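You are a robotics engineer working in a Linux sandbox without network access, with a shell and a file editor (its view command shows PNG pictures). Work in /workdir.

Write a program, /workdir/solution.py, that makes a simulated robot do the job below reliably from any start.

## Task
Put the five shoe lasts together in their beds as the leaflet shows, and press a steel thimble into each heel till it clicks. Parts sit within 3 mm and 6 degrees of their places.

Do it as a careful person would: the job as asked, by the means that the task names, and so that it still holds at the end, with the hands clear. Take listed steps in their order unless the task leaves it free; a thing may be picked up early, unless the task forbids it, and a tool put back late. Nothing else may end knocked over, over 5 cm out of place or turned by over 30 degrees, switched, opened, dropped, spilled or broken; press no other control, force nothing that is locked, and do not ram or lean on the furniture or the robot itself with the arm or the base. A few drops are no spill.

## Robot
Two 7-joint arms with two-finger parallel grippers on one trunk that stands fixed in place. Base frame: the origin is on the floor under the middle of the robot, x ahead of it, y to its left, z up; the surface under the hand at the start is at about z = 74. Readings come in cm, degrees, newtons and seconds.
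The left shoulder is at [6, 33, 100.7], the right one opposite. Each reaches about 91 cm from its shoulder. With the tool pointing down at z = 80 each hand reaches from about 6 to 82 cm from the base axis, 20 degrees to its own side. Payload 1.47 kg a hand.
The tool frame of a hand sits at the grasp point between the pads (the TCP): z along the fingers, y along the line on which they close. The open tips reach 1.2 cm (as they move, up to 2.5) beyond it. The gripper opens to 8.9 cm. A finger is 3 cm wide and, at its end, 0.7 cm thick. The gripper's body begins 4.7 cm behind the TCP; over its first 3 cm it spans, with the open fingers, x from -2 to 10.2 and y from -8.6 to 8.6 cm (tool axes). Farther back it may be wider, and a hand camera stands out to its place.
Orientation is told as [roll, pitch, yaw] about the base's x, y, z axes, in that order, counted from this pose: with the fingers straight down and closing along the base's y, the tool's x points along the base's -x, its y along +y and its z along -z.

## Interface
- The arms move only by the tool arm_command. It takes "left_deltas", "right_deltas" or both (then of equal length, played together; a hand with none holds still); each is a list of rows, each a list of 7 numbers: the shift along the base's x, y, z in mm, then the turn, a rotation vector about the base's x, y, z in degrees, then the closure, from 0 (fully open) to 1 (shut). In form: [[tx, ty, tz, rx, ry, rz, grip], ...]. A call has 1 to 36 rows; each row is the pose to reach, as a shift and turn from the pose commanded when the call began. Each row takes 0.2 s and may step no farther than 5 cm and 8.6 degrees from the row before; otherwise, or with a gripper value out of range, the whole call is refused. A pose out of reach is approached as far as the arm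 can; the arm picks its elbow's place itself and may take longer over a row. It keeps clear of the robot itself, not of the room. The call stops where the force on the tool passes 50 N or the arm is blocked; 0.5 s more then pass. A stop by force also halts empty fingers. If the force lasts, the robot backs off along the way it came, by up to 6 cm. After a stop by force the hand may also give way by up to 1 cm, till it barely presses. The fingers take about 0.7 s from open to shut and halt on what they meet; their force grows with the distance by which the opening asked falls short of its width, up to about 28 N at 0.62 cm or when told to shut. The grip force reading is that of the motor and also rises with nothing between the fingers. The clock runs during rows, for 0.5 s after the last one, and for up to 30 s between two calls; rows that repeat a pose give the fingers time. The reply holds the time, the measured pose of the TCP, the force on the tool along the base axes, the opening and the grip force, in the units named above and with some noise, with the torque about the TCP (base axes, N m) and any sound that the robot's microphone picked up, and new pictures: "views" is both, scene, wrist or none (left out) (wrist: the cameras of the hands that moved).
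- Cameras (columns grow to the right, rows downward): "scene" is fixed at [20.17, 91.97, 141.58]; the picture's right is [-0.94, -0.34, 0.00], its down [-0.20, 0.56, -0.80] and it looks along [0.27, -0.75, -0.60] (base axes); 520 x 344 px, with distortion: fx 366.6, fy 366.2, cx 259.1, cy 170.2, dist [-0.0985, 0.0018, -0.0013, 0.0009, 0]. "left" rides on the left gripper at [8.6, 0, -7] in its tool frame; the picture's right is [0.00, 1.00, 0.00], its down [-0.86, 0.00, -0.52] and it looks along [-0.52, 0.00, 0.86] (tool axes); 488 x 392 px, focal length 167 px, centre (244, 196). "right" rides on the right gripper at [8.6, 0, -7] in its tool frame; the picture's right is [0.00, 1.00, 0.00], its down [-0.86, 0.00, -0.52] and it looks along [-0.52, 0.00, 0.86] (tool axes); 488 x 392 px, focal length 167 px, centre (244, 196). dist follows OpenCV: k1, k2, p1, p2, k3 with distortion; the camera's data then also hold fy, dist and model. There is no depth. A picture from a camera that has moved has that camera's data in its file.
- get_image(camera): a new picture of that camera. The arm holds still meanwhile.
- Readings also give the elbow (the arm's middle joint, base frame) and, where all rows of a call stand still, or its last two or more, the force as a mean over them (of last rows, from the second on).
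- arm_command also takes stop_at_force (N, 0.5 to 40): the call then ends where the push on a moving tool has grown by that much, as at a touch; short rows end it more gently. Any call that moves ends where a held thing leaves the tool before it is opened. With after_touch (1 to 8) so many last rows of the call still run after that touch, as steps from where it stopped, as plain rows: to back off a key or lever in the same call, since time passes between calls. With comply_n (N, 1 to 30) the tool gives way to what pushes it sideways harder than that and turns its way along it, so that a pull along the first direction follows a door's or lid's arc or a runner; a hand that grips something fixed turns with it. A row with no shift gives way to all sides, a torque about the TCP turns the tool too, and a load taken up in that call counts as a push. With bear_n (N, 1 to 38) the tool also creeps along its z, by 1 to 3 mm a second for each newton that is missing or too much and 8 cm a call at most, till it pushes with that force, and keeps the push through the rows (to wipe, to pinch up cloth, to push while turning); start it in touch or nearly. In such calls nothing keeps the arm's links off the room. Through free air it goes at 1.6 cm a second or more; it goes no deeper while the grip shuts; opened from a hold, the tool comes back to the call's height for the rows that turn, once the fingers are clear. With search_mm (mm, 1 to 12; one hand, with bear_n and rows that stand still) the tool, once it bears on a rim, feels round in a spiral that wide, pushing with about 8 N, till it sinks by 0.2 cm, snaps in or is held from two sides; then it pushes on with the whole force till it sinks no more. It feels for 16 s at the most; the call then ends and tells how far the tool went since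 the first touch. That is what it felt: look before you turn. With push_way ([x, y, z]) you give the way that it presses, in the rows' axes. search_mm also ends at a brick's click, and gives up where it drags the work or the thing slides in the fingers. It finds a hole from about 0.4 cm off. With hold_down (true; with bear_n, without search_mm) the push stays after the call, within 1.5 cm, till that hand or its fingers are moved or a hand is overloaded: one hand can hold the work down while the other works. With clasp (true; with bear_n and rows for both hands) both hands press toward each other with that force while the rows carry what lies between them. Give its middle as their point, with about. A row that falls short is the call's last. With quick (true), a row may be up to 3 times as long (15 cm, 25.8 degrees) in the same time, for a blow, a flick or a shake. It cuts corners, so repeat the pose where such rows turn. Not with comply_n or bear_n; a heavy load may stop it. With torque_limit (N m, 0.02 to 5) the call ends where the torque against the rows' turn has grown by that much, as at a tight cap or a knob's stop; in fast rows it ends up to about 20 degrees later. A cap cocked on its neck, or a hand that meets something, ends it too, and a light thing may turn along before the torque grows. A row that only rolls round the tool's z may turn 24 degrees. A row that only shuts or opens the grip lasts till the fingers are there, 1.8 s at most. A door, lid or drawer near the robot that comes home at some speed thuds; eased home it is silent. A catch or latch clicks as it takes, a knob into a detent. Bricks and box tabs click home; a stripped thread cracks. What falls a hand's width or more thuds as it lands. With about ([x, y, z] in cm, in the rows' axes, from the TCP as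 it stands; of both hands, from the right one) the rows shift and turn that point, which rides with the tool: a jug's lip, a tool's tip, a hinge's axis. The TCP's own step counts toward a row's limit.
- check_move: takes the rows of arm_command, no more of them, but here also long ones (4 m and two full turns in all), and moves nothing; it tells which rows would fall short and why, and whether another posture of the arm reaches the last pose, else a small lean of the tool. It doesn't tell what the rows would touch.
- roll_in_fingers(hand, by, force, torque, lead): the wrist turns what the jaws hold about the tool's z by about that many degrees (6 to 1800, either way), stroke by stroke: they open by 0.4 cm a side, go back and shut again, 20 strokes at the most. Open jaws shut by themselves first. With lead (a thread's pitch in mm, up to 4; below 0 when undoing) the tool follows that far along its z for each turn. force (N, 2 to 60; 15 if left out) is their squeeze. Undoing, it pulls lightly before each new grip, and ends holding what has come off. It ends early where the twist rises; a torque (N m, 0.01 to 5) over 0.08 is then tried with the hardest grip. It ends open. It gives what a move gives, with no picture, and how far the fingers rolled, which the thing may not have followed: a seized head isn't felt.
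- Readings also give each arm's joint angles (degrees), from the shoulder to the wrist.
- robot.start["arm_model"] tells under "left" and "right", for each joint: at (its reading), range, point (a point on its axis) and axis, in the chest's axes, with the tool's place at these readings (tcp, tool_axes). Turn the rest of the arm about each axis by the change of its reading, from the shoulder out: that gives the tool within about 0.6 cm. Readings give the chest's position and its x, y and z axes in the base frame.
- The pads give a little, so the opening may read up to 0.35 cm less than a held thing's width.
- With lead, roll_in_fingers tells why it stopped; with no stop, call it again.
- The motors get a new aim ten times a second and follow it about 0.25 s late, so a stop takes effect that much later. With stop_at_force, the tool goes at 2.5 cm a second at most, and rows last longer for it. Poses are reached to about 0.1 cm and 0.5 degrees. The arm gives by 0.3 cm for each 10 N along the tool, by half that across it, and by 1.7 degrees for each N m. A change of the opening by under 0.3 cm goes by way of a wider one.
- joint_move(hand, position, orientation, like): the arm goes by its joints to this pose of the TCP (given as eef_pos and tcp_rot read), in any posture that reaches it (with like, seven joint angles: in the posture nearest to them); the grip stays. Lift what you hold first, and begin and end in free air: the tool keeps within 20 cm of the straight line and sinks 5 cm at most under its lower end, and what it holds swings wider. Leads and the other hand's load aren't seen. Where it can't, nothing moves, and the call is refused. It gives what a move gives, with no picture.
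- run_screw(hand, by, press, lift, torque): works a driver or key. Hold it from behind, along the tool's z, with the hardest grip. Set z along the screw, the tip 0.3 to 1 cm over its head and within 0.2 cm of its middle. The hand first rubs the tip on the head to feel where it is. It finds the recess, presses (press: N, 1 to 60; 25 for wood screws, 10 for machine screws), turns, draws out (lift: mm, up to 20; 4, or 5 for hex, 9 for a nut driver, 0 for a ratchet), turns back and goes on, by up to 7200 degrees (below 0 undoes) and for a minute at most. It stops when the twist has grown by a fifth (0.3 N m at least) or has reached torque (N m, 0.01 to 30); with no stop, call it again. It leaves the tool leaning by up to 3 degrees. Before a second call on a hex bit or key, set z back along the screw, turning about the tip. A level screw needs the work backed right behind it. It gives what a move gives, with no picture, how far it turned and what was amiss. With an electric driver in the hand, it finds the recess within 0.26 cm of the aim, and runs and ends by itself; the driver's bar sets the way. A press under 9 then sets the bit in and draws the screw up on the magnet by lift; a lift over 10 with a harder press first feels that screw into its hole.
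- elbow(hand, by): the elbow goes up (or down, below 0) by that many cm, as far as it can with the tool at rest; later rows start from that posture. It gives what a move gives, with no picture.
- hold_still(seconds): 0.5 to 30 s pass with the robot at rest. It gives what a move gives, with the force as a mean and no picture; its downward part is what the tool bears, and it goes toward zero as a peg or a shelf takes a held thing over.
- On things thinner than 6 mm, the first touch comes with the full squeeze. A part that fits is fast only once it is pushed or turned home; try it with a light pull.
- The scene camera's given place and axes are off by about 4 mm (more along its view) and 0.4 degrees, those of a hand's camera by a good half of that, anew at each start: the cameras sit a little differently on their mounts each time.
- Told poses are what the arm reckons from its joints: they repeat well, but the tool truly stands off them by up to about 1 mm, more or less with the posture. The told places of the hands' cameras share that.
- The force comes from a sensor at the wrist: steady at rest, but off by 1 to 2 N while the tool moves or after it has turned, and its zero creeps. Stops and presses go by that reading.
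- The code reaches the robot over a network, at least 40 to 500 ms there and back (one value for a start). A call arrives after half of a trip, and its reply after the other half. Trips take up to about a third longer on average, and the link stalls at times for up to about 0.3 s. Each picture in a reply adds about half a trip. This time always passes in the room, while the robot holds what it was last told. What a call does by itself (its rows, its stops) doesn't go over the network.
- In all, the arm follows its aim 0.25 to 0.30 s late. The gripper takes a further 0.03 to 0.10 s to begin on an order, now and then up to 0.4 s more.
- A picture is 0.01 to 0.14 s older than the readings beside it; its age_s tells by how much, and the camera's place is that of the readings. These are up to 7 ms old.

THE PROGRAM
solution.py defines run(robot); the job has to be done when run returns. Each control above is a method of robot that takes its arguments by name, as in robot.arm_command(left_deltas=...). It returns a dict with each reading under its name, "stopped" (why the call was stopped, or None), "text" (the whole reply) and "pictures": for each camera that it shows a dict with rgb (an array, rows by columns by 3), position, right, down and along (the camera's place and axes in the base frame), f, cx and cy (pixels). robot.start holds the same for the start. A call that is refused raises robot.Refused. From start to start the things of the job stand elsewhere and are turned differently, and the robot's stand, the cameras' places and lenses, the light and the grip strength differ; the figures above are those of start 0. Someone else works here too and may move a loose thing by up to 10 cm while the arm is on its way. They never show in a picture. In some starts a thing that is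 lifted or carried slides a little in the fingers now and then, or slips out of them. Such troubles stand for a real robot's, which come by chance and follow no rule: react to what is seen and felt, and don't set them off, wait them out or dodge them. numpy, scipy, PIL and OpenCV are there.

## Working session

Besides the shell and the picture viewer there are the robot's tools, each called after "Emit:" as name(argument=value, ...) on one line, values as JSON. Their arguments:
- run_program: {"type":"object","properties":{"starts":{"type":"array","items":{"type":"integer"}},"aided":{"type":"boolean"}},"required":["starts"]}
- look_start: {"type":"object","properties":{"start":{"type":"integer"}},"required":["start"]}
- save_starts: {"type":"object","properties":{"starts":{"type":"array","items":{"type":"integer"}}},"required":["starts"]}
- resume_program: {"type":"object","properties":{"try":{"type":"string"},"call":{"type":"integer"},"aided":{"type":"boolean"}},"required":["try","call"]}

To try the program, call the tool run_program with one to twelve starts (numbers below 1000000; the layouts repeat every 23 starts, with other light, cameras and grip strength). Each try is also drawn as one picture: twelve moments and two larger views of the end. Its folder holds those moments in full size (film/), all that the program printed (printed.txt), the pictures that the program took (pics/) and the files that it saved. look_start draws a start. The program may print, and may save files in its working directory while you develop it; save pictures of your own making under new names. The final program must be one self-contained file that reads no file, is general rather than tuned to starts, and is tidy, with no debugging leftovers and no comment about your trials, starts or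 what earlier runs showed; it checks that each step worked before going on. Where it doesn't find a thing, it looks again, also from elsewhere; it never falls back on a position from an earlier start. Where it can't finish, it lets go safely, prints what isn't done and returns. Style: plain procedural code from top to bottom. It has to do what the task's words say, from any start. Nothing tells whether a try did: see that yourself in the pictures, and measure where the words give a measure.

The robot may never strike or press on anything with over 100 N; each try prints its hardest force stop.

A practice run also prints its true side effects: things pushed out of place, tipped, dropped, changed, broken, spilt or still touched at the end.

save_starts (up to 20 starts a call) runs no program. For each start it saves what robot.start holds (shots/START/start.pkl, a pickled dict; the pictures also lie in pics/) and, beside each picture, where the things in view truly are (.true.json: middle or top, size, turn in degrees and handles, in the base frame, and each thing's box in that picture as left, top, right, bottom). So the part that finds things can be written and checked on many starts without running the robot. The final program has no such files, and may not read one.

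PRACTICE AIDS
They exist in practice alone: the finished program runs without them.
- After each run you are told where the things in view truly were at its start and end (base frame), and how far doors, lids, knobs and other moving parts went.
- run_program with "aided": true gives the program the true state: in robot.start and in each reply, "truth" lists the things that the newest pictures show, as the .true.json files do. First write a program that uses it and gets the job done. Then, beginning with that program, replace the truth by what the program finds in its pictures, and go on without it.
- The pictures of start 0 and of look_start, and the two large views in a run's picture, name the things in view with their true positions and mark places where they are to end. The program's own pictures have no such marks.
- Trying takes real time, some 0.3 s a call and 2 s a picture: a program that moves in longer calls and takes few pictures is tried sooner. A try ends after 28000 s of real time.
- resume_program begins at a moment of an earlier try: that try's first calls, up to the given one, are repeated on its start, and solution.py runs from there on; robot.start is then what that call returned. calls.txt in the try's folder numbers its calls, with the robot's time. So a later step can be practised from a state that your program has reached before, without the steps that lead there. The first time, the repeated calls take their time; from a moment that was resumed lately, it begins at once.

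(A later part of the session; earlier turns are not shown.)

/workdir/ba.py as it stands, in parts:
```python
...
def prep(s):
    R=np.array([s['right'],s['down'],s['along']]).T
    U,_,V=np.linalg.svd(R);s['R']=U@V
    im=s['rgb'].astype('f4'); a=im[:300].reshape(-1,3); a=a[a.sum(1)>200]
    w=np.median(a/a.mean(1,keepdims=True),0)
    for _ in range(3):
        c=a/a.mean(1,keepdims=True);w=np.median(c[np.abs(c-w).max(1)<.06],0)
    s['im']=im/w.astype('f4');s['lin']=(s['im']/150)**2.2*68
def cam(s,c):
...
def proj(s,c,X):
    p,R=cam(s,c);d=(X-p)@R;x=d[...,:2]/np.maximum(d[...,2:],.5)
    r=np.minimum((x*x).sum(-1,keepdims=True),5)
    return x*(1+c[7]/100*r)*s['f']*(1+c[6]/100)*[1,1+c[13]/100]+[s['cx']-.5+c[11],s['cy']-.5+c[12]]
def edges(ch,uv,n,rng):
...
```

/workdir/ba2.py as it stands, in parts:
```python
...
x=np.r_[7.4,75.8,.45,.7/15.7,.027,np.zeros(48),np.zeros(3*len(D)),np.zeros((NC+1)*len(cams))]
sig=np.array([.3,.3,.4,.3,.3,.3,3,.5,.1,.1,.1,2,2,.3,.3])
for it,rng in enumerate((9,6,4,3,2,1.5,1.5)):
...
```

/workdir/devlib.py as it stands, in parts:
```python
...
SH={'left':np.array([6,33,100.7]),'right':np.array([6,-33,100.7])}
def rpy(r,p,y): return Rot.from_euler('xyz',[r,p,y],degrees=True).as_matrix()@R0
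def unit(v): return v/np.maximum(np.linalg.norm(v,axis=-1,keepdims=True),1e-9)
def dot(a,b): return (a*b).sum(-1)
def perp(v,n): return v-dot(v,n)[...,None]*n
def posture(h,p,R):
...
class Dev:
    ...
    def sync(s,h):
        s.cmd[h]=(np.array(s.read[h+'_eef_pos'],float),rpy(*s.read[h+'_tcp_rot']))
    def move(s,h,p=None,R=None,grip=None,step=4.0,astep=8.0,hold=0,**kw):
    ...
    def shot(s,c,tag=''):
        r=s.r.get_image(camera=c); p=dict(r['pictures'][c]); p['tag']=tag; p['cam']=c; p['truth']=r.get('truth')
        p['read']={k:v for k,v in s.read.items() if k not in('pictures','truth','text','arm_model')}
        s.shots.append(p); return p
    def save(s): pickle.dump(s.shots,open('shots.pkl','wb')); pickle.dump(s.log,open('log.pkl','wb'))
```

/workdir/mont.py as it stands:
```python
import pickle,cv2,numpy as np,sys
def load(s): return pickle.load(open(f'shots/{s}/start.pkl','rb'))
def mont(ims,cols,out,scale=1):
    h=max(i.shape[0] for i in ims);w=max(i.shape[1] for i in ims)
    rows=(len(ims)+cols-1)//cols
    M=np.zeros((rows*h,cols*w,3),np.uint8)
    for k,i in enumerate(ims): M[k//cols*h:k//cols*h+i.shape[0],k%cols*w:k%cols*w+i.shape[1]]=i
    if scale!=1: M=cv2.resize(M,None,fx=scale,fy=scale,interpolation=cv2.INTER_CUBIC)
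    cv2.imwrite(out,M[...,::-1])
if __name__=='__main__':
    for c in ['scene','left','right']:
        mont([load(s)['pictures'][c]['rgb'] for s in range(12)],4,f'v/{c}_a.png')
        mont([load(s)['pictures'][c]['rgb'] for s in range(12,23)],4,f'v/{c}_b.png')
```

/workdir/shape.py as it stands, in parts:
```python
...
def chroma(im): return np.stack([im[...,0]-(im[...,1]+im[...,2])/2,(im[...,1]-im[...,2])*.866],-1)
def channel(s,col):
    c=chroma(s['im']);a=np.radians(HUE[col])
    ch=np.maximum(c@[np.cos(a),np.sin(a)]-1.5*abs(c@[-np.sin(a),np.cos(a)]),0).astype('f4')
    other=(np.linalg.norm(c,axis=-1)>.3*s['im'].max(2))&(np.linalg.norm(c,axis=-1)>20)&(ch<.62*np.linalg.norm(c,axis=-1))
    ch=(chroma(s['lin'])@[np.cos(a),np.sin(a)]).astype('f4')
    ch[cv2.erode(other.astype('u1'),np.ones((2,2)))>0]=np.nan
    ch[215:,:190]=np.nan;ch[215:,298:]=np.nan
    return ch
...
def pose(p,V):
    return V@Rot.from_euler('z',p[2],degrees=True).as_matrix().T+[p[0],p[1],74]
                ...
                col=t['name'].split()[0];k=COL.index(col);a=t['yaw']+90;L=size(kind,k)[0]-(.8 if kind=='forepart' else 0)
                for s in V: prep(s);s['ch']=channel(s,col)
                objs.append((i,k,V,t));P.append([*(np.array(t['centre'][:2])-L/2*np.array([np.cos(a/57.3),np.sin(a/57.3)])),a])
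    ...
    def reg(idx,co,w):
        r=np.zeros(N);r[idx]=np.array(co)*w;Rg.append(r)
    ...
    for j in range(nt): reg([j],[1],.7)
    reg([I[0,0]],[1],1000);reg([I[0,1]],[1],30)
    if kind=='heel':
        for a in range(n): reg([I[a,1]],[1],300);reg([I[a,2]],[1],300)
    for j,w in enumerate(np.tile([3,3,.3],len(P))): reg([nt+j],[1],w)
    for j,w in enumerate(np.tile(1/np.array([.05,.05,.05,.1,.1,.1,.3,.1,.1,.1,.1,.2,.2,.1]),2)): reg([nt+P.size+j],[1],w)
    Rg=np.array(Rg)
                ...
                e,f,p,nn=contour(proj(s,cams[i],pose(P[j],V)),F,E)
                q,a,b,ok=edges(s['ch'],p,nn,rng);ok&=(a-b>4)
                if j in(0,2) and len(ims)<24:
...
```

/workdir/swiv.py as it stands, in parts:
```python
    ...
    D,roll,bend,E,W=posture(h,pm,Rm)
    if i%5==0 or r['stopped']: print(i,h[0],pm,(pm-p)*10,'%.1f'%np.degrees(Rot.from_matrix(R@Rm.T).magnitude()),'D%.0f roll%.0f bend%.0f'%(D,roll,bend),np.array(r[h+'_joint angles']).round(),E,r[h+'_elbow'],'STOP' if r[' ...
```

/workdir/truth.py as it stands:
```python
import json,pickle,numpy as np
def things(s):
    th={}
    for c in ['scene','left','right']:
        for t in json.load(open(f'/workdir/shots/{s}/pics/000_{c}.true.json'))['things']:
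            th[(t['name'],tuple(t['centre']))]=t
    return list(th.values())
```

```bash
cd /workdir; python3 - <<'E'
s=open('ba2.py').read()
s=s.replace("[.3,.3,.4,.3,.3,.3,3,.5,.1,.1,.1,2,2,.3,.3]","[.3,.3,.5,.3,.3,.3,.001,.001,.1,.1,.1,.001,.001,.001,.001]")
open('ba2.py','w').write(s)
s=open('ba.py').read().replace("**2.2*68","**2*75");open('ba.py','w').write(s)
s=open('shape.py').read()
s=s.replace("def channel(s,col):","def channel(s,col,fine=False):").replace("    ch=(chroma(s['lin'])@[np.cos(a),np.sin(a)]).astype('f4')\n","    if fine: ch=(chroma(s['lin'])@[np.cos(a),np.sin(a)]-s['lin'].min(2)).astype('f4')\n")
s=s.replace("s['ch']=channel(s,col)","s['ch']=channel(s,col);s['cf']=channel(s,col,1)")
s=s.replace("q,a,b,ok=edges(s['ch'],p,nn,rng);ok&=(a-b>4)","q,a,b,ok=edges(s['ch'],p,nn,rng+.5);ok&=(a-b>8);q,a,b,o2=edges(s['cf'],q+.5*nn,nn,1.5);ok&=o2")
s=s.replace("reg([I[0,0]],[1],1000);","reg([nt-7] if kind=='forepart' else I[2:6,0],[1],1000);")
s=s.replace("np.tile([3,3,.3],len(P))","np.tile([3,3,10],len(P))").replace("[.05,.05,.05,.1,.1,.1,.3,.1,.1,.1,.1,.2,.2,.1]","[.03,.03,.03,.05,.05,.05,.001,.001,.1,.1,.05,.001,.001,.001]")
open('shape.py','w').write(s)
E
python3 ba2.py 2 | tail -20; python3 shape.py; cat > top.py <<'E'
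from shape import *
TAB=pickle.load(open('shape_fit.pkl','rb'));ims=[]
SS=[pickle.load(open(f'runs/{run}/shots.pkl','rb')) for run in('005_start2','005_start1')]
def gridl(im,u0,v0):
    for a in range(-300,700,25):
        for b in range(-300,700,25): cv2.circle(im,(u0+a,v0+b),2 if a==0 or b==0 else 1,(255,255,255),-1)
    return im
for kind in('heel','forepart'):
  tab,P,cams,objs=TAB[kind]
  for j,(i,k,name) in enumerate(objs[:4]):
    S=[s for s in SS[i] if s['tag']==name];[prep(s) for s in S]
    a,b=np.meshgrid(np.arange(2.6,-2.6,-.02),np.arange(1,-7.2,-.02))
    loc=np.array([Rot.from_euler('z',-P[j][2],degrees=True).apply(s['position']-[*P[j][:2],77]) for s in S]);loc=unit(loc)
    if kind=='heel':
        X=pose(P[j],np.stack([b,a,0*a+5.6],-1));im=np.median([cv2.remap(s['rgb'],proj(s,cams[i],X).astype('f4'),None,2) for s,l in zip(S,loc) if l[2]>.8],0).astype('u1')
        g=im.max(2).astype('f4')**2;ref=np.median(g[120:150,110:150]);m=(g<ref*.55)&(abs(a)<.8)&(b<-2)&(b>-5.5);print(name,b[m].mean(),a[m].mean(),2*np.sqrt(m.sum()/np.pi)*.02)
        ims.append(gridl(im,130,50))
    sg=1 if kind=='heel' else -1;s=S[np.argmax(sg*loc[:,0])]
    X=pose(P[j],np.stack([0*a+(0 if sg>0 else -.8),a,b+6],-1));ims.append(gridl(np.clip(cv2.remap(s['rgb'],proj(s,cams[i],X).astype('f4'),None,2)*1.4,0,255).astype('u1'),130,350))
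mont(ims,6,'v/a.png')
E
python3 top.py
```

```text
4 0.14154629479005154 5471
5 0.13684345047301077 5464
6 0.13607352423054944 5463
[ 7.402 75.695  0.496  0.042  0.027] [[-0.244 -0.013  0.078]
 [-0.171 -0.02   0.031]
 [-0.37   0.075  0.135]]
(0, 'left') [ 0.034  0.087 -0.022  0.021  0.009 -0.083  0.     0.     0.026 -0.046  0.004  0.    -0.    -0.    -0.   ]
(0, 'right') [ 0.355 -0.081 -0.061  0.06  -0.116 -0.077  0.     0.    -0.026  0.046  0.006  0.    -0.    -0.     0.   ]
(1, 'left') [-0.03   0.051 -0.84  -0.282 -0.118  0.071  0.     0.     0.035 -0.088  0.015  0.    -0.    -0.    -0.   ]
(1, 'right') [ 0.07   0.005  0.352  0.082  0.076  0.013 -0.    -0.    -0.035  0.088 -0.01   0.     0.     0.     0.   ]
(2, 'right') [ 0.027 -0.064  0.208 -0.029 -0.159  0.191  0.     0.    -0.     0.    -0.015 -0.     0.     0.     0.   ]
[[ -0.312  12.142]
 [ -0.327   4.664]
 [ -0.341  -2.814]
 [ -0.355 -10.291]
 [ -0.37  -17.769]] [[ 14.14   17.462]
 [ 14.792  10.135]
 [ 15.445   2.807]
 [ 16.098  -4.52 ]
 [ 16.751 -11.848]]
forepart [(1, np.float64(0.18), np.float64(-0.01)), (2, np.float64(0.18), np.float64(-0.07)), (4, np.float64(0.19), np.float64(0.03)), (1, np.float64(0.2), np.float64(-0.03)), (2, np.float64(0.15), np.float64(-0.02)), (4, np.float64(0.16), np.float64(0.04))]
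[[ 0.19 -0.02  5.35  1.81  2.08  2.17  1.96  1.61  1.29  1.27]
 [ 0.21 -0.12  5.29  1.82  2.07  2.22  2.04  1.7   1.32  1.13]
 [ 0.21 -0.13  4.51  1.94  2.19  2.38  2.21  1.81  1.33  1.02]
 [ 0.08 -0.13  3.37  2.16  2.44  2.64  2.49  2.02  1.38  1.02]
 [-0.06 -0.11  2.49  2.13  2.44  2.64  2.51  2.03  1.35  0.88]
 [-0.23  0.01  2.05  2.    2.17  2.29  2.15  1.77  1.23  0.81]
 [-0.35  0.03  1.81  1.5   1.61  1.69  1.57  1.26  0.86  0.54]
 [-0.43  0.05  1.54  0.87  0.93  0.95  0.88  0.68  0.47  0.26]
 [-0.41  0.06  1.18  0.38  0.38  0.4   0.35  0.26  0.2   0.12]
 [-0.4   0.05  1.03  0.18  0.22  0.23  0.19  0.15  0.16  0.19]] [-0.016 -0.008 -0.005 -0.017 -0.014  0.02   0.024  0.     0.334  0.597  0.28   4.309  4.585  0.747]
[[-0.088 -0.058  0.109]
 [-0.066 -0.009 -0.169]
 [-0.015 -0.041  0.161]
 [-0.001  0.006  0.011]
 [-0.039 -0.003 -0.086]
 [-0.047  0.001  0.018]]
[[ 0.035  0.078 -0.018 -0.009 -0.009 -0.08   0.     0.     0.034 -0.048  0.041  0.    -0.    -0.   ]
 [-0.005  0.075 -0.864 -0.294 -0.097  0.03   0.     0.     0.039 -0.086  0.033  0.    -0.    -0.   ]]
heel [(2, np.float64(0.2), np.float64(-0.02)), (4, np.float64(0.21), np.float64(0.04)), (0, np.float64(0.25), np.float64(-0.03)), (3, np.float64(0.17), np.float64(0.01))]
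[[ 0.19  0.    5.6   1.82  2.04  2.13  1.93  1.61  1.32  1.18]
 [ 0.08 -0.    5.6   1.83  1.95  2.07  1.89  1.58  1.31  1.21]
 [-0.   -0.    5.6   1.81  1.98  2.06  1.87  1.57  1.31  1.19]
 [ 0.   -0.    5.6   1.72  1.87  1.96  1.78  1.48  1.26  1.14]
 [ 0.    0.    5.6   1.43  1.55  1.64  1.48  1.23  1.01  0.97]
 [-0.    0.    5.6   0.94  1.04  1.09  1.    0.81  0.64  0.66]
 [-0.    0.    5.6   0.44  0.52  0.53  0.47  0.35  0.27  0.17]
 [ 0.01  0.    5.6   0.24  0.35  0.39  0.33  0.22  0.02 -0.26]] [ 0.023  0.056  0.043  0.036  0.021 -0.034  0.123]
[[-0.036 -0.093  0.099]
 [ 0.028 -0.093 -0.007]
 [ 0.054 -0.107  0.021]
 [ 0.032 -0.094 -0.069]]
[[ 0.34  -0.07  -0.073  0.058 -0.145 -0.035  0.     0.    -0.031  0.042 -0.067  0.    -0.    -0.   ]
 [ 0.06   0.014  0.347  0.084  0.111 -0.     0.    -0.    -0.026  0.101 -0.075 -0.     0.     0.   ]]
orange last heel -3.882315155570429 -0.0006758113081320295 1.2338092233750566
red last heel -4.444247349823327 0.01689045936395539 1.2005445283871
yellow last heel -3.310348223707355 0.01119943721420813 1.203298803403721
blue last heel -4.155908781484007 -0.0006126616746107982 1.2232379625292713
```

View /workdir/v/a.png

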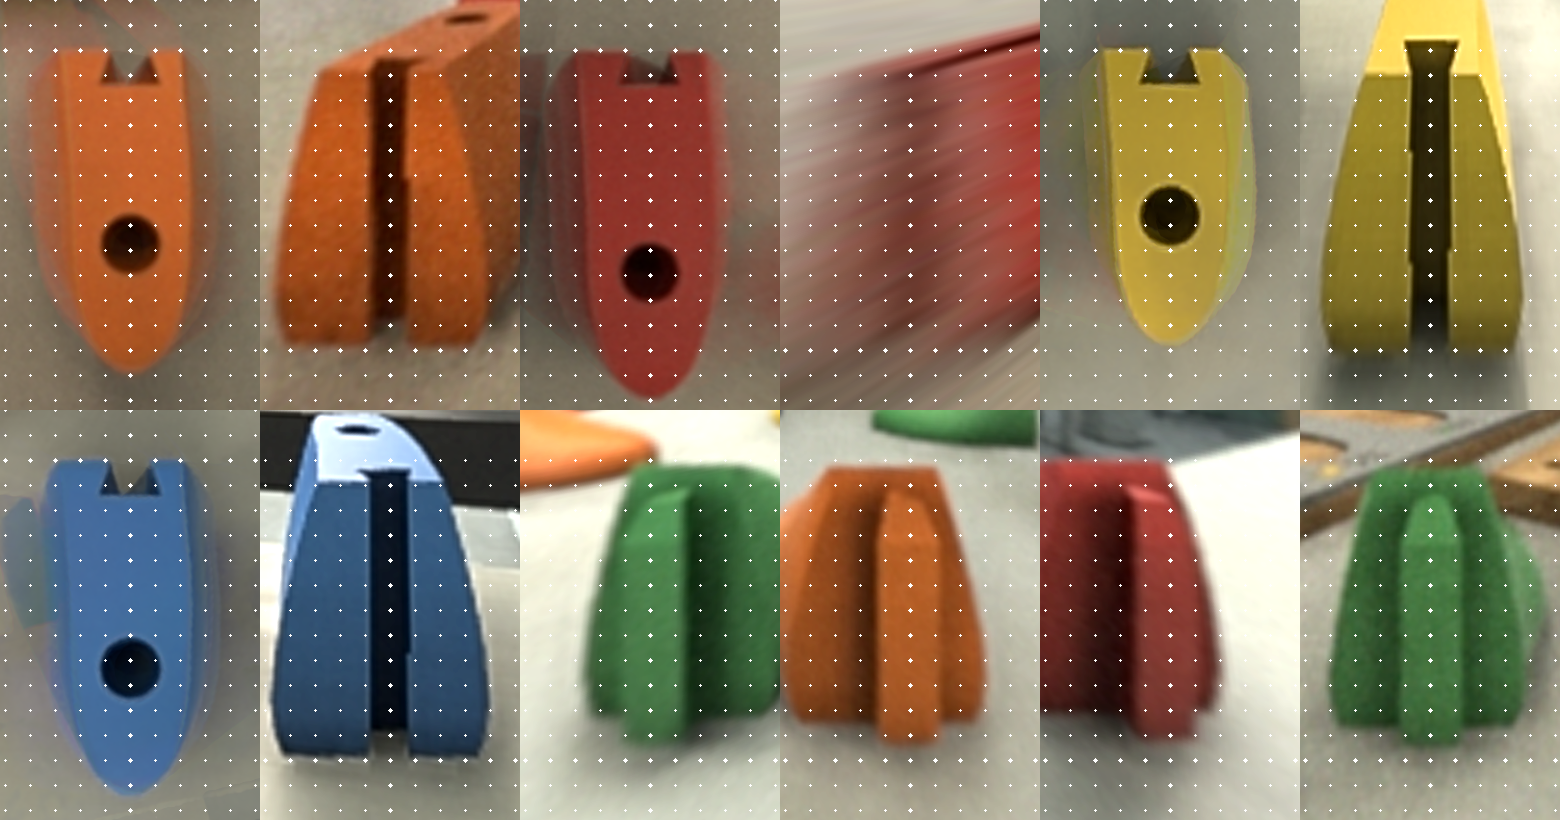

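```bash
cd /workdir; cat > body.py <<'E'
def ang(a,b,n): return np.degrees(np.arctan2(dot(np.cross(a,b),n),dot(a,b)))
def joints(h,p,R):
    D,roll,bend,E,W=posture(h,p,R);S=SH[h];sg=1 if h=='right' else -1
    out=unit((W-S)*[1,1,0]);n=np.cross(UP,out)
    q2=ang(UP,E-S,n)-10.16;q4=ang(E-S,W-E,n)+22.91
    f=Rot.from_rotvec(n*12.75,degrees=True).apply(unit(W-E));a6=unit(np.cross(f,R[:,2]))
    return np.array([sg*np.degrees(np.arctan2(out[1],out[0])),q2,0,q4,sg*ang(n,a6,f),bend,sg*roll])
def run(robot):
    np.set_printoptions(precision=2,suppress=True,linewidth=200)
    d=Dev(robot)
    def rep(t,h):
        r=d.read;print(t,r['clock'],r[h+'_eef_pos'],r[h+'_tcp_rot'],r[h+'_joint angles'],r[h+'_elbow'],r['stopped'])
    def jm(h,p,e):
        q=joints(h,np.array(p,float),rpy(*e))
        try:
            r=robot.joint_move(hand=h,position=p,orientation=e,like=q.tolist());d.read.update(r);d.sync(h)
        except robot.Refused as x: print('REF',x);return
        print(q.round());rep('jm',h);return r
    r=jm('right',[50,-10,95],[0,0,0]);print(r['text'][:300])
    d.move('right',[50,-10,85]);rep('dn','right')
    d.move('right',hold=20);rep('hold','right')
    d.move('right',[50,-10,95],step=.5);rep('up slow','right')
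    jm('right',[50,-10,95],[0,0,0])
    jm('right',[45,-30,95],[0,0,180])
    d.move('right',[45,-30,85]);rep('dn','right')
    d.move('right',[45,-30,95],step=.5);rep('up slow','right')
    d.move('right',[60,0,95]);rep('across','right')
    jm('right',[45,-30,95],[0,0,-15])
    d.move('right',[45,-30,85]);rep('dn','right')
    d.move('right',[45,-30,95],step=.5);rep('up slow','right')
    jm('right',[45,-30,95],[0,0,25])
    d.move('right',[45,-30,85]);rep('dn','right')
    d.move('right',[45,-30,95],step=.5);rep('up slow','right')
    jm('right',[77,-33,88],[0,0,180])
    d.move('right',[78.2,-33,84]);rep('far','right')
    d.move('right',[80,-33,84]);rep('far','right')
    jm('right',[78,-33,85],[0,0,180])
    jm('right',[30,-30,100],[0,0,180])
    jm('left',[60,0,88],[10,-30,20])
    jm('left',[40,50,88],[0,0,-90])
    print(robot.check_move(left_deltas=[[100,0,0,0,0,0,0],[600,0,0,0,0,0,0]]))
    for g in (.1,.3,.5,.7,.8,.9,1):
        r=d.move('left',grip=g);print(g,r['clock'],r['left_finger_gap'],r['left_finger_force']);d.shot('left','g')
    jm('left',[45,8,100],[0,0,-80]);jm('right',[45,-9,103],[0,-59,90])
    for yaw in (-90,-180):
      jm('left',[45,2,100],[0,0,yaw])
      for g in (1,.5,0): d.move('left',grip=g,hold=1);d.shot('right','hand')
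    jm('right',[45,-25,112],[0,-59,90]);d.shot('right','hand');jm('left',[45,2,100],[0,0,-90]);d.shot('right','hand')
    d.save()
E
cat devlib.py body.py > solution.py
```

```text
(no output)
```

Emit:
run_program(starts=[1])

```text
start 1: the program ran to its end; ended at 108 s after 57 calls; force stops 0; side effects: none; picture: runs/006_start1/film.png
truly, at the start (base frame, cm): yellow last forepart middle [81.2, 30.9, 76.7], turned 11.0 degrees; yellow last heel middle [57.1, -37.5, 76.8], turned 174.0 degrees; green last forepart middle [46.1, 12.2, 76.7], turned -147.0 degrees; green last heel middle [64.9, -37.6, 76.8], turned -105.0 degrees; orange last forepart middle [61.7, 32.2, 76.7], turned -4.0 degrees; orange last heel middle [79.1, -21.1, 76.8], turned -44.0 degrees; blue last forepart middle [74.3, 16.5, 76.7], turned 30.0 degrees; blue last heel middle [45.1, -25.5, 76.8], turned -103.0 degrees; red last forepart middle [51.0, 26.7, 76.7], turned -95.0 degrees; red last heel middle [74.5, -33.5, 76.8], turned -33.0 degrees; steel thimble middle [50.5, -11.9, 75.4], turned 31.0 degrees; steel thimble middle [45.4, 20.1, 75.4], turned 58.0 degrees; steel thimble middle [41.6, 21.7, 75.4], turned 19.0 degrees; steel thimble middle [45.8, -32.9, 75.4], turned -152.0 degrees; steel thimble middle [50.2, -48.5, 75.4], turned 15.0 degrees; thimble block middle [47.5, -7.0, 74.8], turned -90.0 degrees
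truly, at the end (base frame, cm): yellow last forepart middle [81.2, 30.9, 76.7], turned 11.0 degrees; green last forepart middle [46.1, 12.2, 76.7], turned -147.0 degrees; orange last forepart middle [61.7, 32.2, 76.7], turned -4.0 degrees; orange last heel middle [79.1, -21.1, 76.8], turned -44.0 degrees; blue last forepart middle [74.3, 16.5, 76.7], turned 30.0 degrees; red last forepart middle [51.0, 26.7, 76.7], turned -95.0 degrees; red last heel middle [74.5, -33.5, 76.8], turned -33.0 degrees; steel thimble middle [50.5, -11.9, 75.4], turned 31.0 degrees; steel thimble middle [45.4, 20.1, 75.4], turned 58.0 degrees; steel thimble middle [41.6, 21.7, 75.4], turned 19.0 degrees; thimble block middle [47.5, -7.0, 74.8], turned -90.0 degrees
1, 83.94] [0.0, -0.1, -180.0] [-0.4, 71.1, 1.6, 26.2, -1.5, 82.8, 0.3] [35.4, -33.01, 105.2] None
short right [ 80. -33.  84.] [-2.05 -0.02 -0.07] clock: 58.5
left_eef_pos: [41.45, 20.6, 102.51]
left_tcp_rot: [0.0, 0.0, 0.1]
left_contact_force: [-0.1, -0.3, 0.3]
left_ft_torque: [0.04, -0.01, 0.0]
left_finger_gap: 8.87
left_finger_force: 0.1
left
far 58.5 [77.95, -33.02, 83.93] [0.0, 0.0, -180.0] [-0.4, 71.1, 1.6, 26.2, -1.5, 82.8, 0.3] [35.38, -33.09, 105.2] None
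[ 0. 72.  0. 23.  0. 85.  0.]
jm 59.6 [77.87, -32.93, 84.96] [0.0, 0.0, -180.0] [-0.3, 71.6, 1.6, 23.5, -1.4, 84.9, 0.3] [35.48, -33.0, 105.01] None
[  7. -49.   0. 150.  -0.  78.   7.]
jm 63.1 [30.01, -29.97, 99.99] [0.0, -0.1, -180.0] [6.3, -48.5, 0.6, 150.2, 0.5, 78.4, 6.6] [-12.4, -35.01, 123.99] None
[ 41.  33.   0.  91. -38.  57. -95.]
jm 65.2 [59.97, 0.01, 87.94] [10.2, -29.9, 19.8] [40.7, 33.0, -0.1, 90.7, -37.9, 56.8, -95.4] [21.5, 19.68, 122.39] None
[-27. -10.   0. 143.  -0.  47.  63.]
jm 69.3 [39.99, 49.99, 87.97] [0.1, 0.1, -90.0] [-24.2, -10.0, -2.3, 143.3, -0.6, 46.5, 63.9] [5.99, 33.21, 130.49] None
{'stopped': None, 'text': 'left hand would fall short: row 2 (row 2: the arm is stretched; short by 24.7 cm and 0.0 degrees; no clear posture reaches the last pose from here)', 'left hand would fall short': 'row 2 (row 2: the arm is stretched; short by 24.7 cm and 0.0 degrees; no clear posture reaches the last pose from here)', 'pictures': {}}
0.1 70.8 8.0 0.2
0.3 72.4 6.19 0.2
0.5 74.0 4.41 0.0
0.7 75.7 2.68 0.1
0.8 77.3 1.81 0.2
0.9 78.9 0.8 0.0
1 80.5 0.0 21.7
[ 33.  -2.   0. 114.   0.  68. 133.]
jm 84.1 [45.01, 8.01, 99.99] [0.0, -0.1, -80.1] [26.6, -2.4, 5.9, 114.3, 0.3, 68.1, 132.3] [9.3, 30.7, 130.19] None
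[  8. -11.   0. 134.  66.  68.  64.]
jm 86.4 [44.94, -8.98, 102.94] [0.0, -59.0, 90.2] [7.9, -11.2, 0.1, 133.8, 66.4, 67.9, 64.1] [5.49, -33.1, 130.49] None
[ 38.   4.   0. 106.  -0.  69. 128.]
jm 87.5 [44.99, 2.02, 99.98] [-0.1, -0.1, -90.1] [29.6, 4.4, 9.2, 106.4, -0.6, 69.3, 128.8] [12.01, 28.6, 129.49] None
[ 38.   4.   0. 106.  -0.  69.  38.]
jm 96.7 [45.01, 2.02, 99.99] [-0.1, -0.2, 179.9] [26.4, 4.6, 12.5, 106.1, -1.1, 69.6, 39.2] [12.19, 28.71, 129.5] None
[-20. -12.   0. 119.  54.  97.  65.]
jm 104.5 [44.97, -25.02, 112.0] [0.1, -58.9, 89.7] [-18.1, -12.0, -1.4, 119.6, 54.1, 96.4, 65.1] [5.01, -32.81, 130.49] None
[ 38.   4.   0. 106.  -0.  69. 128.]
jm 107.7 [44.98, 1.99, 99.98] [0.1, 0.0, -90.0] [28.9, 4.3, 10.0, 106.5, -0.9, 69.2, 129.1] [11.99, 28.69, 129.51] None
```

```bash
cd /workdir; head -c 3200 runs/006_start1/printed.txt
```

```text
[  28.    6.    0.  113.    0.   61. -152.]
jm 1.9 [50.01, -9.95, 94.99] [0.1, 0.2, -0.2] [25.7, 6.1, 1.9, 112.5, -0.1, 61.5, -152.2] [13.4, -29.2, 129.31] None
clock: 1.9
left_eef_pos: [41.45, 20.61, 102.5]
left_tcp_rot: [0.0, 0.0, 0.1]
left_contact_force: [0.2, 0.0, 0.1]
left_ft_torque: [0.0, 0.03, 0.0]
left_finger_gap: 8.87
left_finger_force: 0.1
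left_joint angles: [38.0, -20.9, -16.1, 127.3, -5.9, 72.8, -155.2]
left_elbow: [2.4, 37.69, 129.9]
right_eef_
dn 3.5 [49.95, -10.03, 84.96] [0.1, 0.1, -0.1] [25.2, 13.7, 2.4, 120.4, -0.6, 45.9, -152.0] [16.79, -27.68, 127.9] None
hold 8.5 [49.98, -10.07, 85.0] [0.2, 0.1, -0.2] [25.2, 13.6, 2.4, 120.5, -0.6, 45.9, -152.0] [16.79, -27.68, 127.9] None
up slow 13.3 [49.97, -10.09, 95.03] [0.2, 0.0, -0.2] [24.4, 5.8, 3.1, 112.8, -0.2, 61.3, -152.2] [13.3, -29.4, 129.3] None
[  28.    6.    0.  113.    0.   61. -152.]
jm 14.3 [49.99, -9.93, 95.02] [0.2, 0.1, -0.1] [24.5, 6.0, 3.2, 112.6, -0.2, 61.4, -152.1] [13.4, -29.29, 129.31] None
[  4. -14.   0. 134.  -0.  59.   4.]
jm 18.4 [44.99, -30.04, 95.01] [0.0, 0.0, 179.9] [6.8, -13.8, -2.3, 134.4, -0.6, 59.5, 4.9] [4.11, -33.41, 130.4] None
dn 19.8 [45.05, -29.99, 85.03] [0.0, -0.1, -180.0] [6.7, -4.1, -2.3, 142.7, -0.3, 41.5, 4.6] [9.1, -32.8, 130.32] None
up slow 24.6 [45.01, -29.93, 94.94] [0.0, 0.0, -180.0] [6.6, -13.8, -2.0, 134.4, -0.6, 59.4, 4.9] [4.09, -33.41, 130.4] None
across 27.2 [60.06, 0.01, 95.02] [0.1, 0.0, 179.9] [24.6, 34.3, 10.1, 72.6, -6.0, 73.7, 34.7] [24.5, -23.48, 122.0] None
[   4.  -14.    0.  134.   -0.   59. -161.]
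jm 32.0 [44.99, -30.04, 95.0] [-0.1, -0.1, -15.2] [5.6, -13.9, -1.1, 134.5, -0.5, 59.4, -160.0] [4.0, -33.3, 130.4] None
dn 33.5 [44.99, -29.95, 85.01] [-0.2, 0.0, -15.2] [6.0, -4.1, -1.5, 142.8, -0.4, 41.4, -159.9] [9.12, -32.78, 130.3] None
up slow 38.3 [44.99, -29.97, 95.0] [-0.1, -0.1, -15.2] [6.3, -13.9, -1.6, 134.4, -0.7, 59.4, -159.8] [4.11, -33.4, 130.39] None
[  4. -14.   0. 134.  -0.  59. 159.]
jm 45.5 [45.01, -29.96, 94.97] [0.0, 0.0, 25.0] [3.9, -13.8, 0.5, 134.4, 0.1, 59.4, 159.4] [4.09, -33.09, 130.37] None
dn 46.9 [45.01, -30.02, 85.01] [0.0, 0.1, 25.1] [3.4, -4.1, 1.0, 142.8, 0.1, 41.4, 159.3] [9.1, -32.7, 130.3] None
up slow 51.8 [44.96, -30.01, 95.02] [-0.1, -0.1, 25.1] [3.0, -14.0, 1.3, 134.5, 0.3, 59.4, 159.0] [4.0, -33.02, 130.39] None
[ 0. 63.  0. 35.  0. 82.  0.]
jm 56.0 [77.0, -33.0, 88.05] [-0.1, -0.1, -180.0] [-0.8, 63.3, 2.5, 33.7, -2.2, 83.2, 0.6] [34.5, -33.21, 109.2] None
far 57.5 [77.95, -33.01, 83.94] [0.0, -0.1, -180.0] [-0.4, 71.1, 1.6, 26.2, -1.5, 82.8, 0.3] [35.4, -33.01, 105.2] None
short right [ 80. -33.  84.] [-2.05 -0.02 -0.07] clock: 58.5
left_eef_pos: [41.45, 20.6, 102.51]
left_tcp_rot: [0.0, 0.0, 0.1]
left_contact_force: [-0.1, -0.3, 0.3]
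left_ft_torque: [0.04, -0.01, 0.0]
left_finger_gap: 8.87
left_finger_force: 0.1
left
far 58.5 [77.95, -33.02, 83.93] [0.0, 0.0, -180.0] [-0.4, 71.1, 1.6, 26.2, -1.5, 82.8, 0.3] [35.38, -33.09, 105.2] None
[ 0. 72.  0. 23.  0. 85.  0.]
jm 59.6 [77.87, -32.93, 84.96] [0.0, 0.0, -180.0] [-0.3, 71.6, 1.6, 23.5, -1.4, 84.9, 0.3] [35.48, -33.0, 105.01] None
[  7. -49.   0. 150.  -0.  78.   7.]
jm 63.1 [30.01, -29.97, 99.99] [0.0, -0.1, -180.0] [6.3
```

```bash
cd /workdir; cat > swiv.py <<'E'
from devlib import *
import sys
np.set_printoptions(precision=0,suppress=True,linewidth=200)
L=pickle.load(open(sys.argv[1]+'/log.pkl','rb'));prev={}
for i,(h,(p,R),r) in enumerate(L):
    pm=np.array(r[h+'_eef_pos']);Rm=rpy(*r[h+'_tcp_rot'])
    D,roll,bend,E,W=posture(h,pm,Rm);u=unit(W-SH[h]);v=unit(perp(UP,u));e=r[h+'_elbow']-SH[h]
    sw=np.degrees(np.arctan2(dot(e,np.cross(u,v)),dot(e,v)));q=np.array(r[h+'_joint angles'])
    if h not in prev or abs(sw-prev[h][0])>12: print(i,h[0],'%.0f->%.0f'%(prev.get(h,[0])[0],sw),prev.get(h,[0,0])[1],q,pm,np.array(r[h+'_tcp_rot']))
    prev[h]=sw,q
E
python3 swiv.py runs/005_start1;python3 swiv.py runs/005_start2; python3 - <<'E'
from ba import *
S=pickle.load(open('runs/006_start1/shots.pkl','rb'));ims=[]
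for s in S:
    if s['tag']!='hand':continue
    prep(s);R=rpy(*s['read']['left_tcp_rot']);p=np.array(s['read']['left_eef_pos'])
    loc=(s['position']-p)@R;ax=1 if abs(loc[0])>abs(loc[1]) else 0;far=np.linalg.norm(loc)>20
    k=.1 if far else .04
    a,b=np.meshgrid((np.arange(400)-200)*k,(np.arange(400)-320)*k);X=np.zeros((400,400,3));X[...,ax]=a;X[...,2]=b
    im=cv2.remap(s['rgb'],proj(s,np.r_[.07,0,.35,.08,.08,np.zeros(9)],X@R.T+p).astype('f4'),None,2);im=((im/255.)**.6*255).astype('u1')
    for u in range(0,400,25 if not far else 20):
        for v in range(20,400,25 if not far else 20): cv2.circle(im,(u,v),2 if u==200 or v==320 else 1,(255,0,255),-1)
    ims.append(im);print(loc)
mont(ims,4,'v/a.png')
E
```

```text
0 r 0->40 0 [  60.  -49.  -41.  141.  -30.   82. -124.] [ 36. -30. 100.] [  0.   0. -20.]
1 l 0->11 0 [ 40.  54. -11.  58.  19.  64. -64.] [63. -9. 85.] [-0. 10. 90.]
3 l 9->30 [ 33.  36. -14.  88.  22.  55. -81.] [ 64.  54. -34.  65.  22.  60.  34.] [ 58. -15.  85.] [ -0.  10. 180.]
5 l 25->2 [ 68.  35. -40. 101.  23.  45.  19.] [  29.   24.   -6.  109.    7.   57. -164.] [52. 12. 83.] [ 0. 10. -2.]
12 l 14->-3 [ 60.  26. -30. 110.   9.  57. 144.] [ 54.  -7. -31. 153. 108.  17.  47.] [43. 16. 84.] [  0. -42. -52.]
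22 l -1->25 [  53.   -2.  -21.  133.   -1.   49. -154.] [  18.   48.  -31.   75.   27.   74. -173.] [67. 35. 83.] [-0. 10. 24.]
25 l 26->42 [ 42.  30. -54. 116.  46.  50. -95.] [ 52.  45. -63. 103.  43.  66. -32.] [60. 32. 83.] [ -0.  -5. 174.]
28 l 54->68 [ 56.  55. -73. 102.  61.  72.  59.] [ 47.  69. -74.  75.  57.  86. 122.] [67. 29. 83.] [  0.  10. -36.]
29 l 68->45 [ 47.  69. -74.  75.  57.  86. 122.] [ 72.  44. -82. 137. 111.  56.  71.] [58. 34. 84.] [  0. -42. -26.]
36 l 51->18 [  84.   50.  -70.  128.   12.   22. -110.] [  46.   23.  -46.  109.   20.   57. -170.] [59. 28. 89.] [ 0.  0. 19.]
40 l 6->27 [ 65.   6. -66. 141.  26.  35. -85.] [ 77.  26. -72. 128.  31.  53. -28.] [49. 27. 83.] [  0.  -5. 167.]
41 l 27->40 [ 77.  26. -72. 128.  31.  53. -28.] [107.  38. -88. 142.  48.  41.  20.] [46. 23. 83.] [   0.   10. -143.]
43 l 43->61 [ 83.  41. -80. 126.  55.  60.  57.] [ 75.  60. -78. 106.  53.  76. 116.] [55. 23. 83.] [  0.  10. -43.]
44 l 61->37 [ 75.  60. -78. 106.  53.  76. 116.] [ 102.   37. -101.  156.  110.   53.   64.] [47. 29. 84.] [ -0. -42. -33.]
51 l 41->21 [ 62.  50. -51.  91.   6.  84. -52.] [ 74.  22. -58. 128.  -8.  44. -75.] [51. 27. 83.] [  0. -25.  82.]
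53 l 19->2 [108.  19. -82. 145. -49.  29. -62.] [ 139.    3. -126.  132.    3.   49. -158.] [48. 23. 89.] [-0.  0. 12.]
54 l 2->26 [ 139.    3. -126.  132.    3.   49. -158.] [ 147.   42. -150.  142.   20.   76. -174.] [ 36.  30. 100.] [-0. -0. 20.]
56 r 47->30 [ 168.  -61. -130.   58.  -36.   84. -131.] [ 150.  -38. -133.   98.  -22.   54.  -67.] [ 63. -21.  85.] [ -0.  10. -90.]
58 r 39->21 [ 168.  -49. -130.   85.  -31.   58.  -49.] [ 155.  -26. -132.  116.  -34.   41.   44.] [ 58. -15.  85.] [ -0.  10. 180.]
59 r 21->41 [ 155.  -26. -132.  116.  -34.   41.   44.] [ 170.  -47. -122.   95.  -54.   59.   66.] [58.  1. 85.] [  -0.   10. -180.]
61 r 41->76 [ 172.  -52. -128.   77.  -48.   78.  139.] [ 121.  -73.  -96.   86.  -65.   91. -124.] [ 62. -41.  83.] [  0.  10. -30.]
64 r 59->46 [108. -57. -98. 114. -66.  71. -59.] [ 113.  -45. -108.  113.  -48.   66.   28.] [ 55. -38.  83.] [  0.  -5. 180.]
65 r 46->27 [ 113.  -45. -108.  113.  -48.   66.   28.] [ 115.  -26. -110.  129.  -49.   45.   88.] [ 53. -33.  83.] [  0.  10. 130.]
71 r 42->54 [ 108.  -42. -114.  116.  -24.   48.  102.] [ 135.  -58. -114.   84.  -49.   97.   11.] [ 57. -38.  83.] [  -0.  -25. -165.]
75 r 41->66 [ 123.  -42. -101.  130.  -91.   79.  -48.] [ 107.  -61.  -86.  115.  -62.   81. -114.] [ 55. -33.  89.] [  0.   0. -25.]
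77 r 68->53 [ 116.  -65.  -93.  116.  -59.   82. -118.] [103. -51. -87. 137. -64.  67. -60.] [ 46. -27.  83.] [ -0.  -5. -64.]
79 r 54->35 [ 94. -52. -85. 142. -63.  62. -45.] [101. -34. -89. 139. -42.  56.  26.] [ 43. -26.  83.] [  -0.   -5. -164.]
80 r 35->19 [101. -34. -89. 139. -42.  56.  26.] [ 82. -20. -64. 153. -45.  39.  88.] [ 40. -22.  83.] [  0.  10. 146.]
83 r 19->-14 [ 147.  -22. -127.  122.  -26.   57.  170.] [ 146.   22. -141.  166.  105.   34.   56.] [ 41. -28.  84.] [ -0. -42.  36.]
85 r -3->12 [ 134.    4. -131.  148.   50.   35.   71.] [ 130.  -18. -142.  127.   29.   63.   43.] [ 46. -30.  84.] [ -1. -42. 106.]
87 r 12->33 [ 141.  -16. -137.  126.    7.   60.   39.] [ 155.  -46. -138.   86.  -15.   98.   25.] [ 50. -26.  84.] [ -0. -42. 176.]
89 r 24->36 [ 144.  -27. -124.  118.  -27.   75.    4.] [ 164.  -43. -124.  102.  -48.  100.   -8.] [ 47. -21.  84.] [  -0.  -42. -114.]
92 r 20->57 [112. -20. -75. 151. -78.  64. -42.] [ 100.  -55.  -73.  139.  -55.   74. -112.] [ 42. -22.  89.] [ 0.  0. -8.]
0 r 0->26 0 [  44.  -41.  -30.  142.  -20.   76. -134.] [ 36. -30. 100.] [ -0.   0. -20.]
1 l 0->10 0 [ 38.  46. -12.  71.  20.  60. -69.] [63. -4. 85.] [-0. 10. 90.]
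3 l 9->27 [ 29.  33. -15.  93.  22.  54. -86.] [ 66.  46. -34.  79.  22.  54.  30.] [ 58. -10.  85.] [   0.   10. -180.]
5 l 21->46 [ 65.  30. -40. 108.  21.  41.  15.] [ 57.  60. -49.  58.  32.  80. 107.] [64.  0. 85.] [ -0.  10. -90.]
6 l 46->4 [ 57.  60. -49.  58.  32.  80. 107.] [  16.   25.   -8.  106.    8.   58. -164.] [57. 25. 83.] [ 0. 10. 13.]
12 l 6->19 [ 39.  11. -26. 129.  15.  41.  84.] [ 51.  29. -37. 108.  14.  58. 141.] [55. 19. 83.] [  0.  10. -47.]
13 l 19->-3 [ 51.  29. -37. 108.  14.  58. 141.] [ 44.  -6. -36. 152. 106.  17.  48.] [47. 26. 84.] [ -0. -42. -37.]
23 l -0->22 [  41.   -1.  -24.  132.   -0.   49. -155.] [  13.   38.  -34.   93.   25.   67. -174.] [60. 46. 83.] [ 0. 10. 36.]
26 l 17->36 [ 38.  19. -58. 129.  39.  42. -92.] [ 49.  36. -66. 117.  38.  59. -32.] [54. 42. 83.] [  -0.   -5. -174.]
29 l 49->65 [ 55.  48. -76. 115.  59.  66.  57.] [ 47.  65. -77.  93.  55.  81. 117.] [61. 40. 83.] [  0.  10. -25.]
30 l 65->42 [ 47.  65. -77.  93.  55.  81. 117.] [ 71.  41. -90. 148. 111.  55.  67.] [51. 43. 84.] [  0. -42. -15.]
36 l 53->34 [ 39.  62. -56.  74.  14.  92. -58.] [ 54.  37. -60. 117.   9.  47. -88.] [55. 42. 83.] [  0. -25. 100.]
38 l 40->11 [ 82.  38. -76. 139. -11.  20. -91.] [  47.   12.  -54.  122.   12.   52. -164.] [54. 38. 89.] [ 0. -0. 30.]
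40 l 11->-9 [  42.   13.  -51.  130.   17.   52. -172.] [ 46. -12. -52. 150. -23.  38. -88.] [42. 37. 83.] [ 0. -5. 78.]
42 l -18->-5 [ 32. -24. -53. 160. -17.  33. -57.] [ 30.  -9. -34. 150.  -8.  44.   2.] [40. 35. 83.] [  0.  -5. 178.]
55 l 2->-10 [ 14. -12.  10. 160. -62.  46. -48.] [  28.  -23.  -25.  151.  -12.   50. -144.] [39. 31. 89.] [-0.  0. 23.]
57 r 26->-21 [  44.  -41.  -30.  142.  -20.   76. -134.] [ 41.  35. -34.  95.  35.  58. -97.] [ 63. -16.  85.] [ -0.  10. -90.]
61 r -41->-59 [ 77.  49. -53.  87.  39.  56.  17.] [ 64.  64. -64.  68.  45.  80.  97.] [63. -4. 85.] [ 0. 10. 90.]
62 r -59->-16 [ 64.  64. -64.  68.  45.  80.  97.] [  19.   38.  -23.   87.   19.   67. -170.] [ 64. -30.  83.] [  0.  10. -20.]
65 r -14->-26 [ 39.  18. -43. 125.  34.  42. -88.] [ 53.  31. -53. 113.  28.  56. -25.] [ 56. -29.  83.] [   0.   -5. -170.]
68 r -40->-58 [ 63.  41. -66. 112.  50.  60.  62.] [ 57.  60. -69.  87.  49.  78. 122.] [ 63. -24.  83.] [-0. 10. 40.]
69 r -58->-24 [ 57.  60. -69.  87.  49.  78. 122.] [ 79.  24. -80. 143. 106.  40.  63.] [ 54. -31.  84.] [  0. -42.  30.]
74 r -43->-25 [ 46.  60. -46.  66.   7.  94. -53.] [ 56.  32. -47. 113.  -3.  48. -80.] [ 58. -28.  83.] [  0. -25. -85.]
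76 r -26->-9 [ 84.  28. -65. 134. -36.  26. -74.] [  46.   13.  -38.  118.   10.   53. -163.] [ 55. -25.  89.] [ -0.  -0. -15.]
77 r -9->-21 [  46.   13.  -38.  118.   10.   53. -163.] [  39.   26.  -50.  119.   21.   45. -120.] [ 56. -42.  83.] [ -0.  -5. -83.]
78 r -21->-37 [  39.   26.  -50.  119.   21.   45. -120.] [ 52.  38. -68. 116.  40.  60. -33.] [ 54. -40.  83.] [ -0.  -5. 177.]
81 r -51->-66 [ 58.  50. -77. 115.  60.  67.  57.] [ 50.  65. -77.  93.  56.  82. 117.] [ 61. -37.  83.] [ 0. 10. 27.]
82 r -66->-38 [ 50.  65. -77.  93.  56.  82. 117.] [ 33.  47. -52.  90.  24.  83. -35.] [ 56. -40.  83.] [  -0.  -25. -168.]
84 r -42->-24 [ 37.  57. -48.  74.   7.  90. -53.] [ 48.  29. -50. 118.  -3.  46. -79.] [ 56. -40.  83.] [  0. -25. -98.]
86 r -26->-8 [ 77.  26. -70. 137. -37.  25. -72.] [  42.   10.  -47.  122.    9.   52. -162.] [ 54. -36.  89.] [ -0.   0. -28.]
[-21.518   0.091   0.715]
[-21.488   0.091   0.715]
[-21.448   0.081   0.725]
[ 0.072 21.451  0.612]
[ 0.072 21.451  0.612]
[ 0.072 21.451  0.612]
[-0.04  37.425 -8.525]
[-37.46    0.035  -8.45 ]
```

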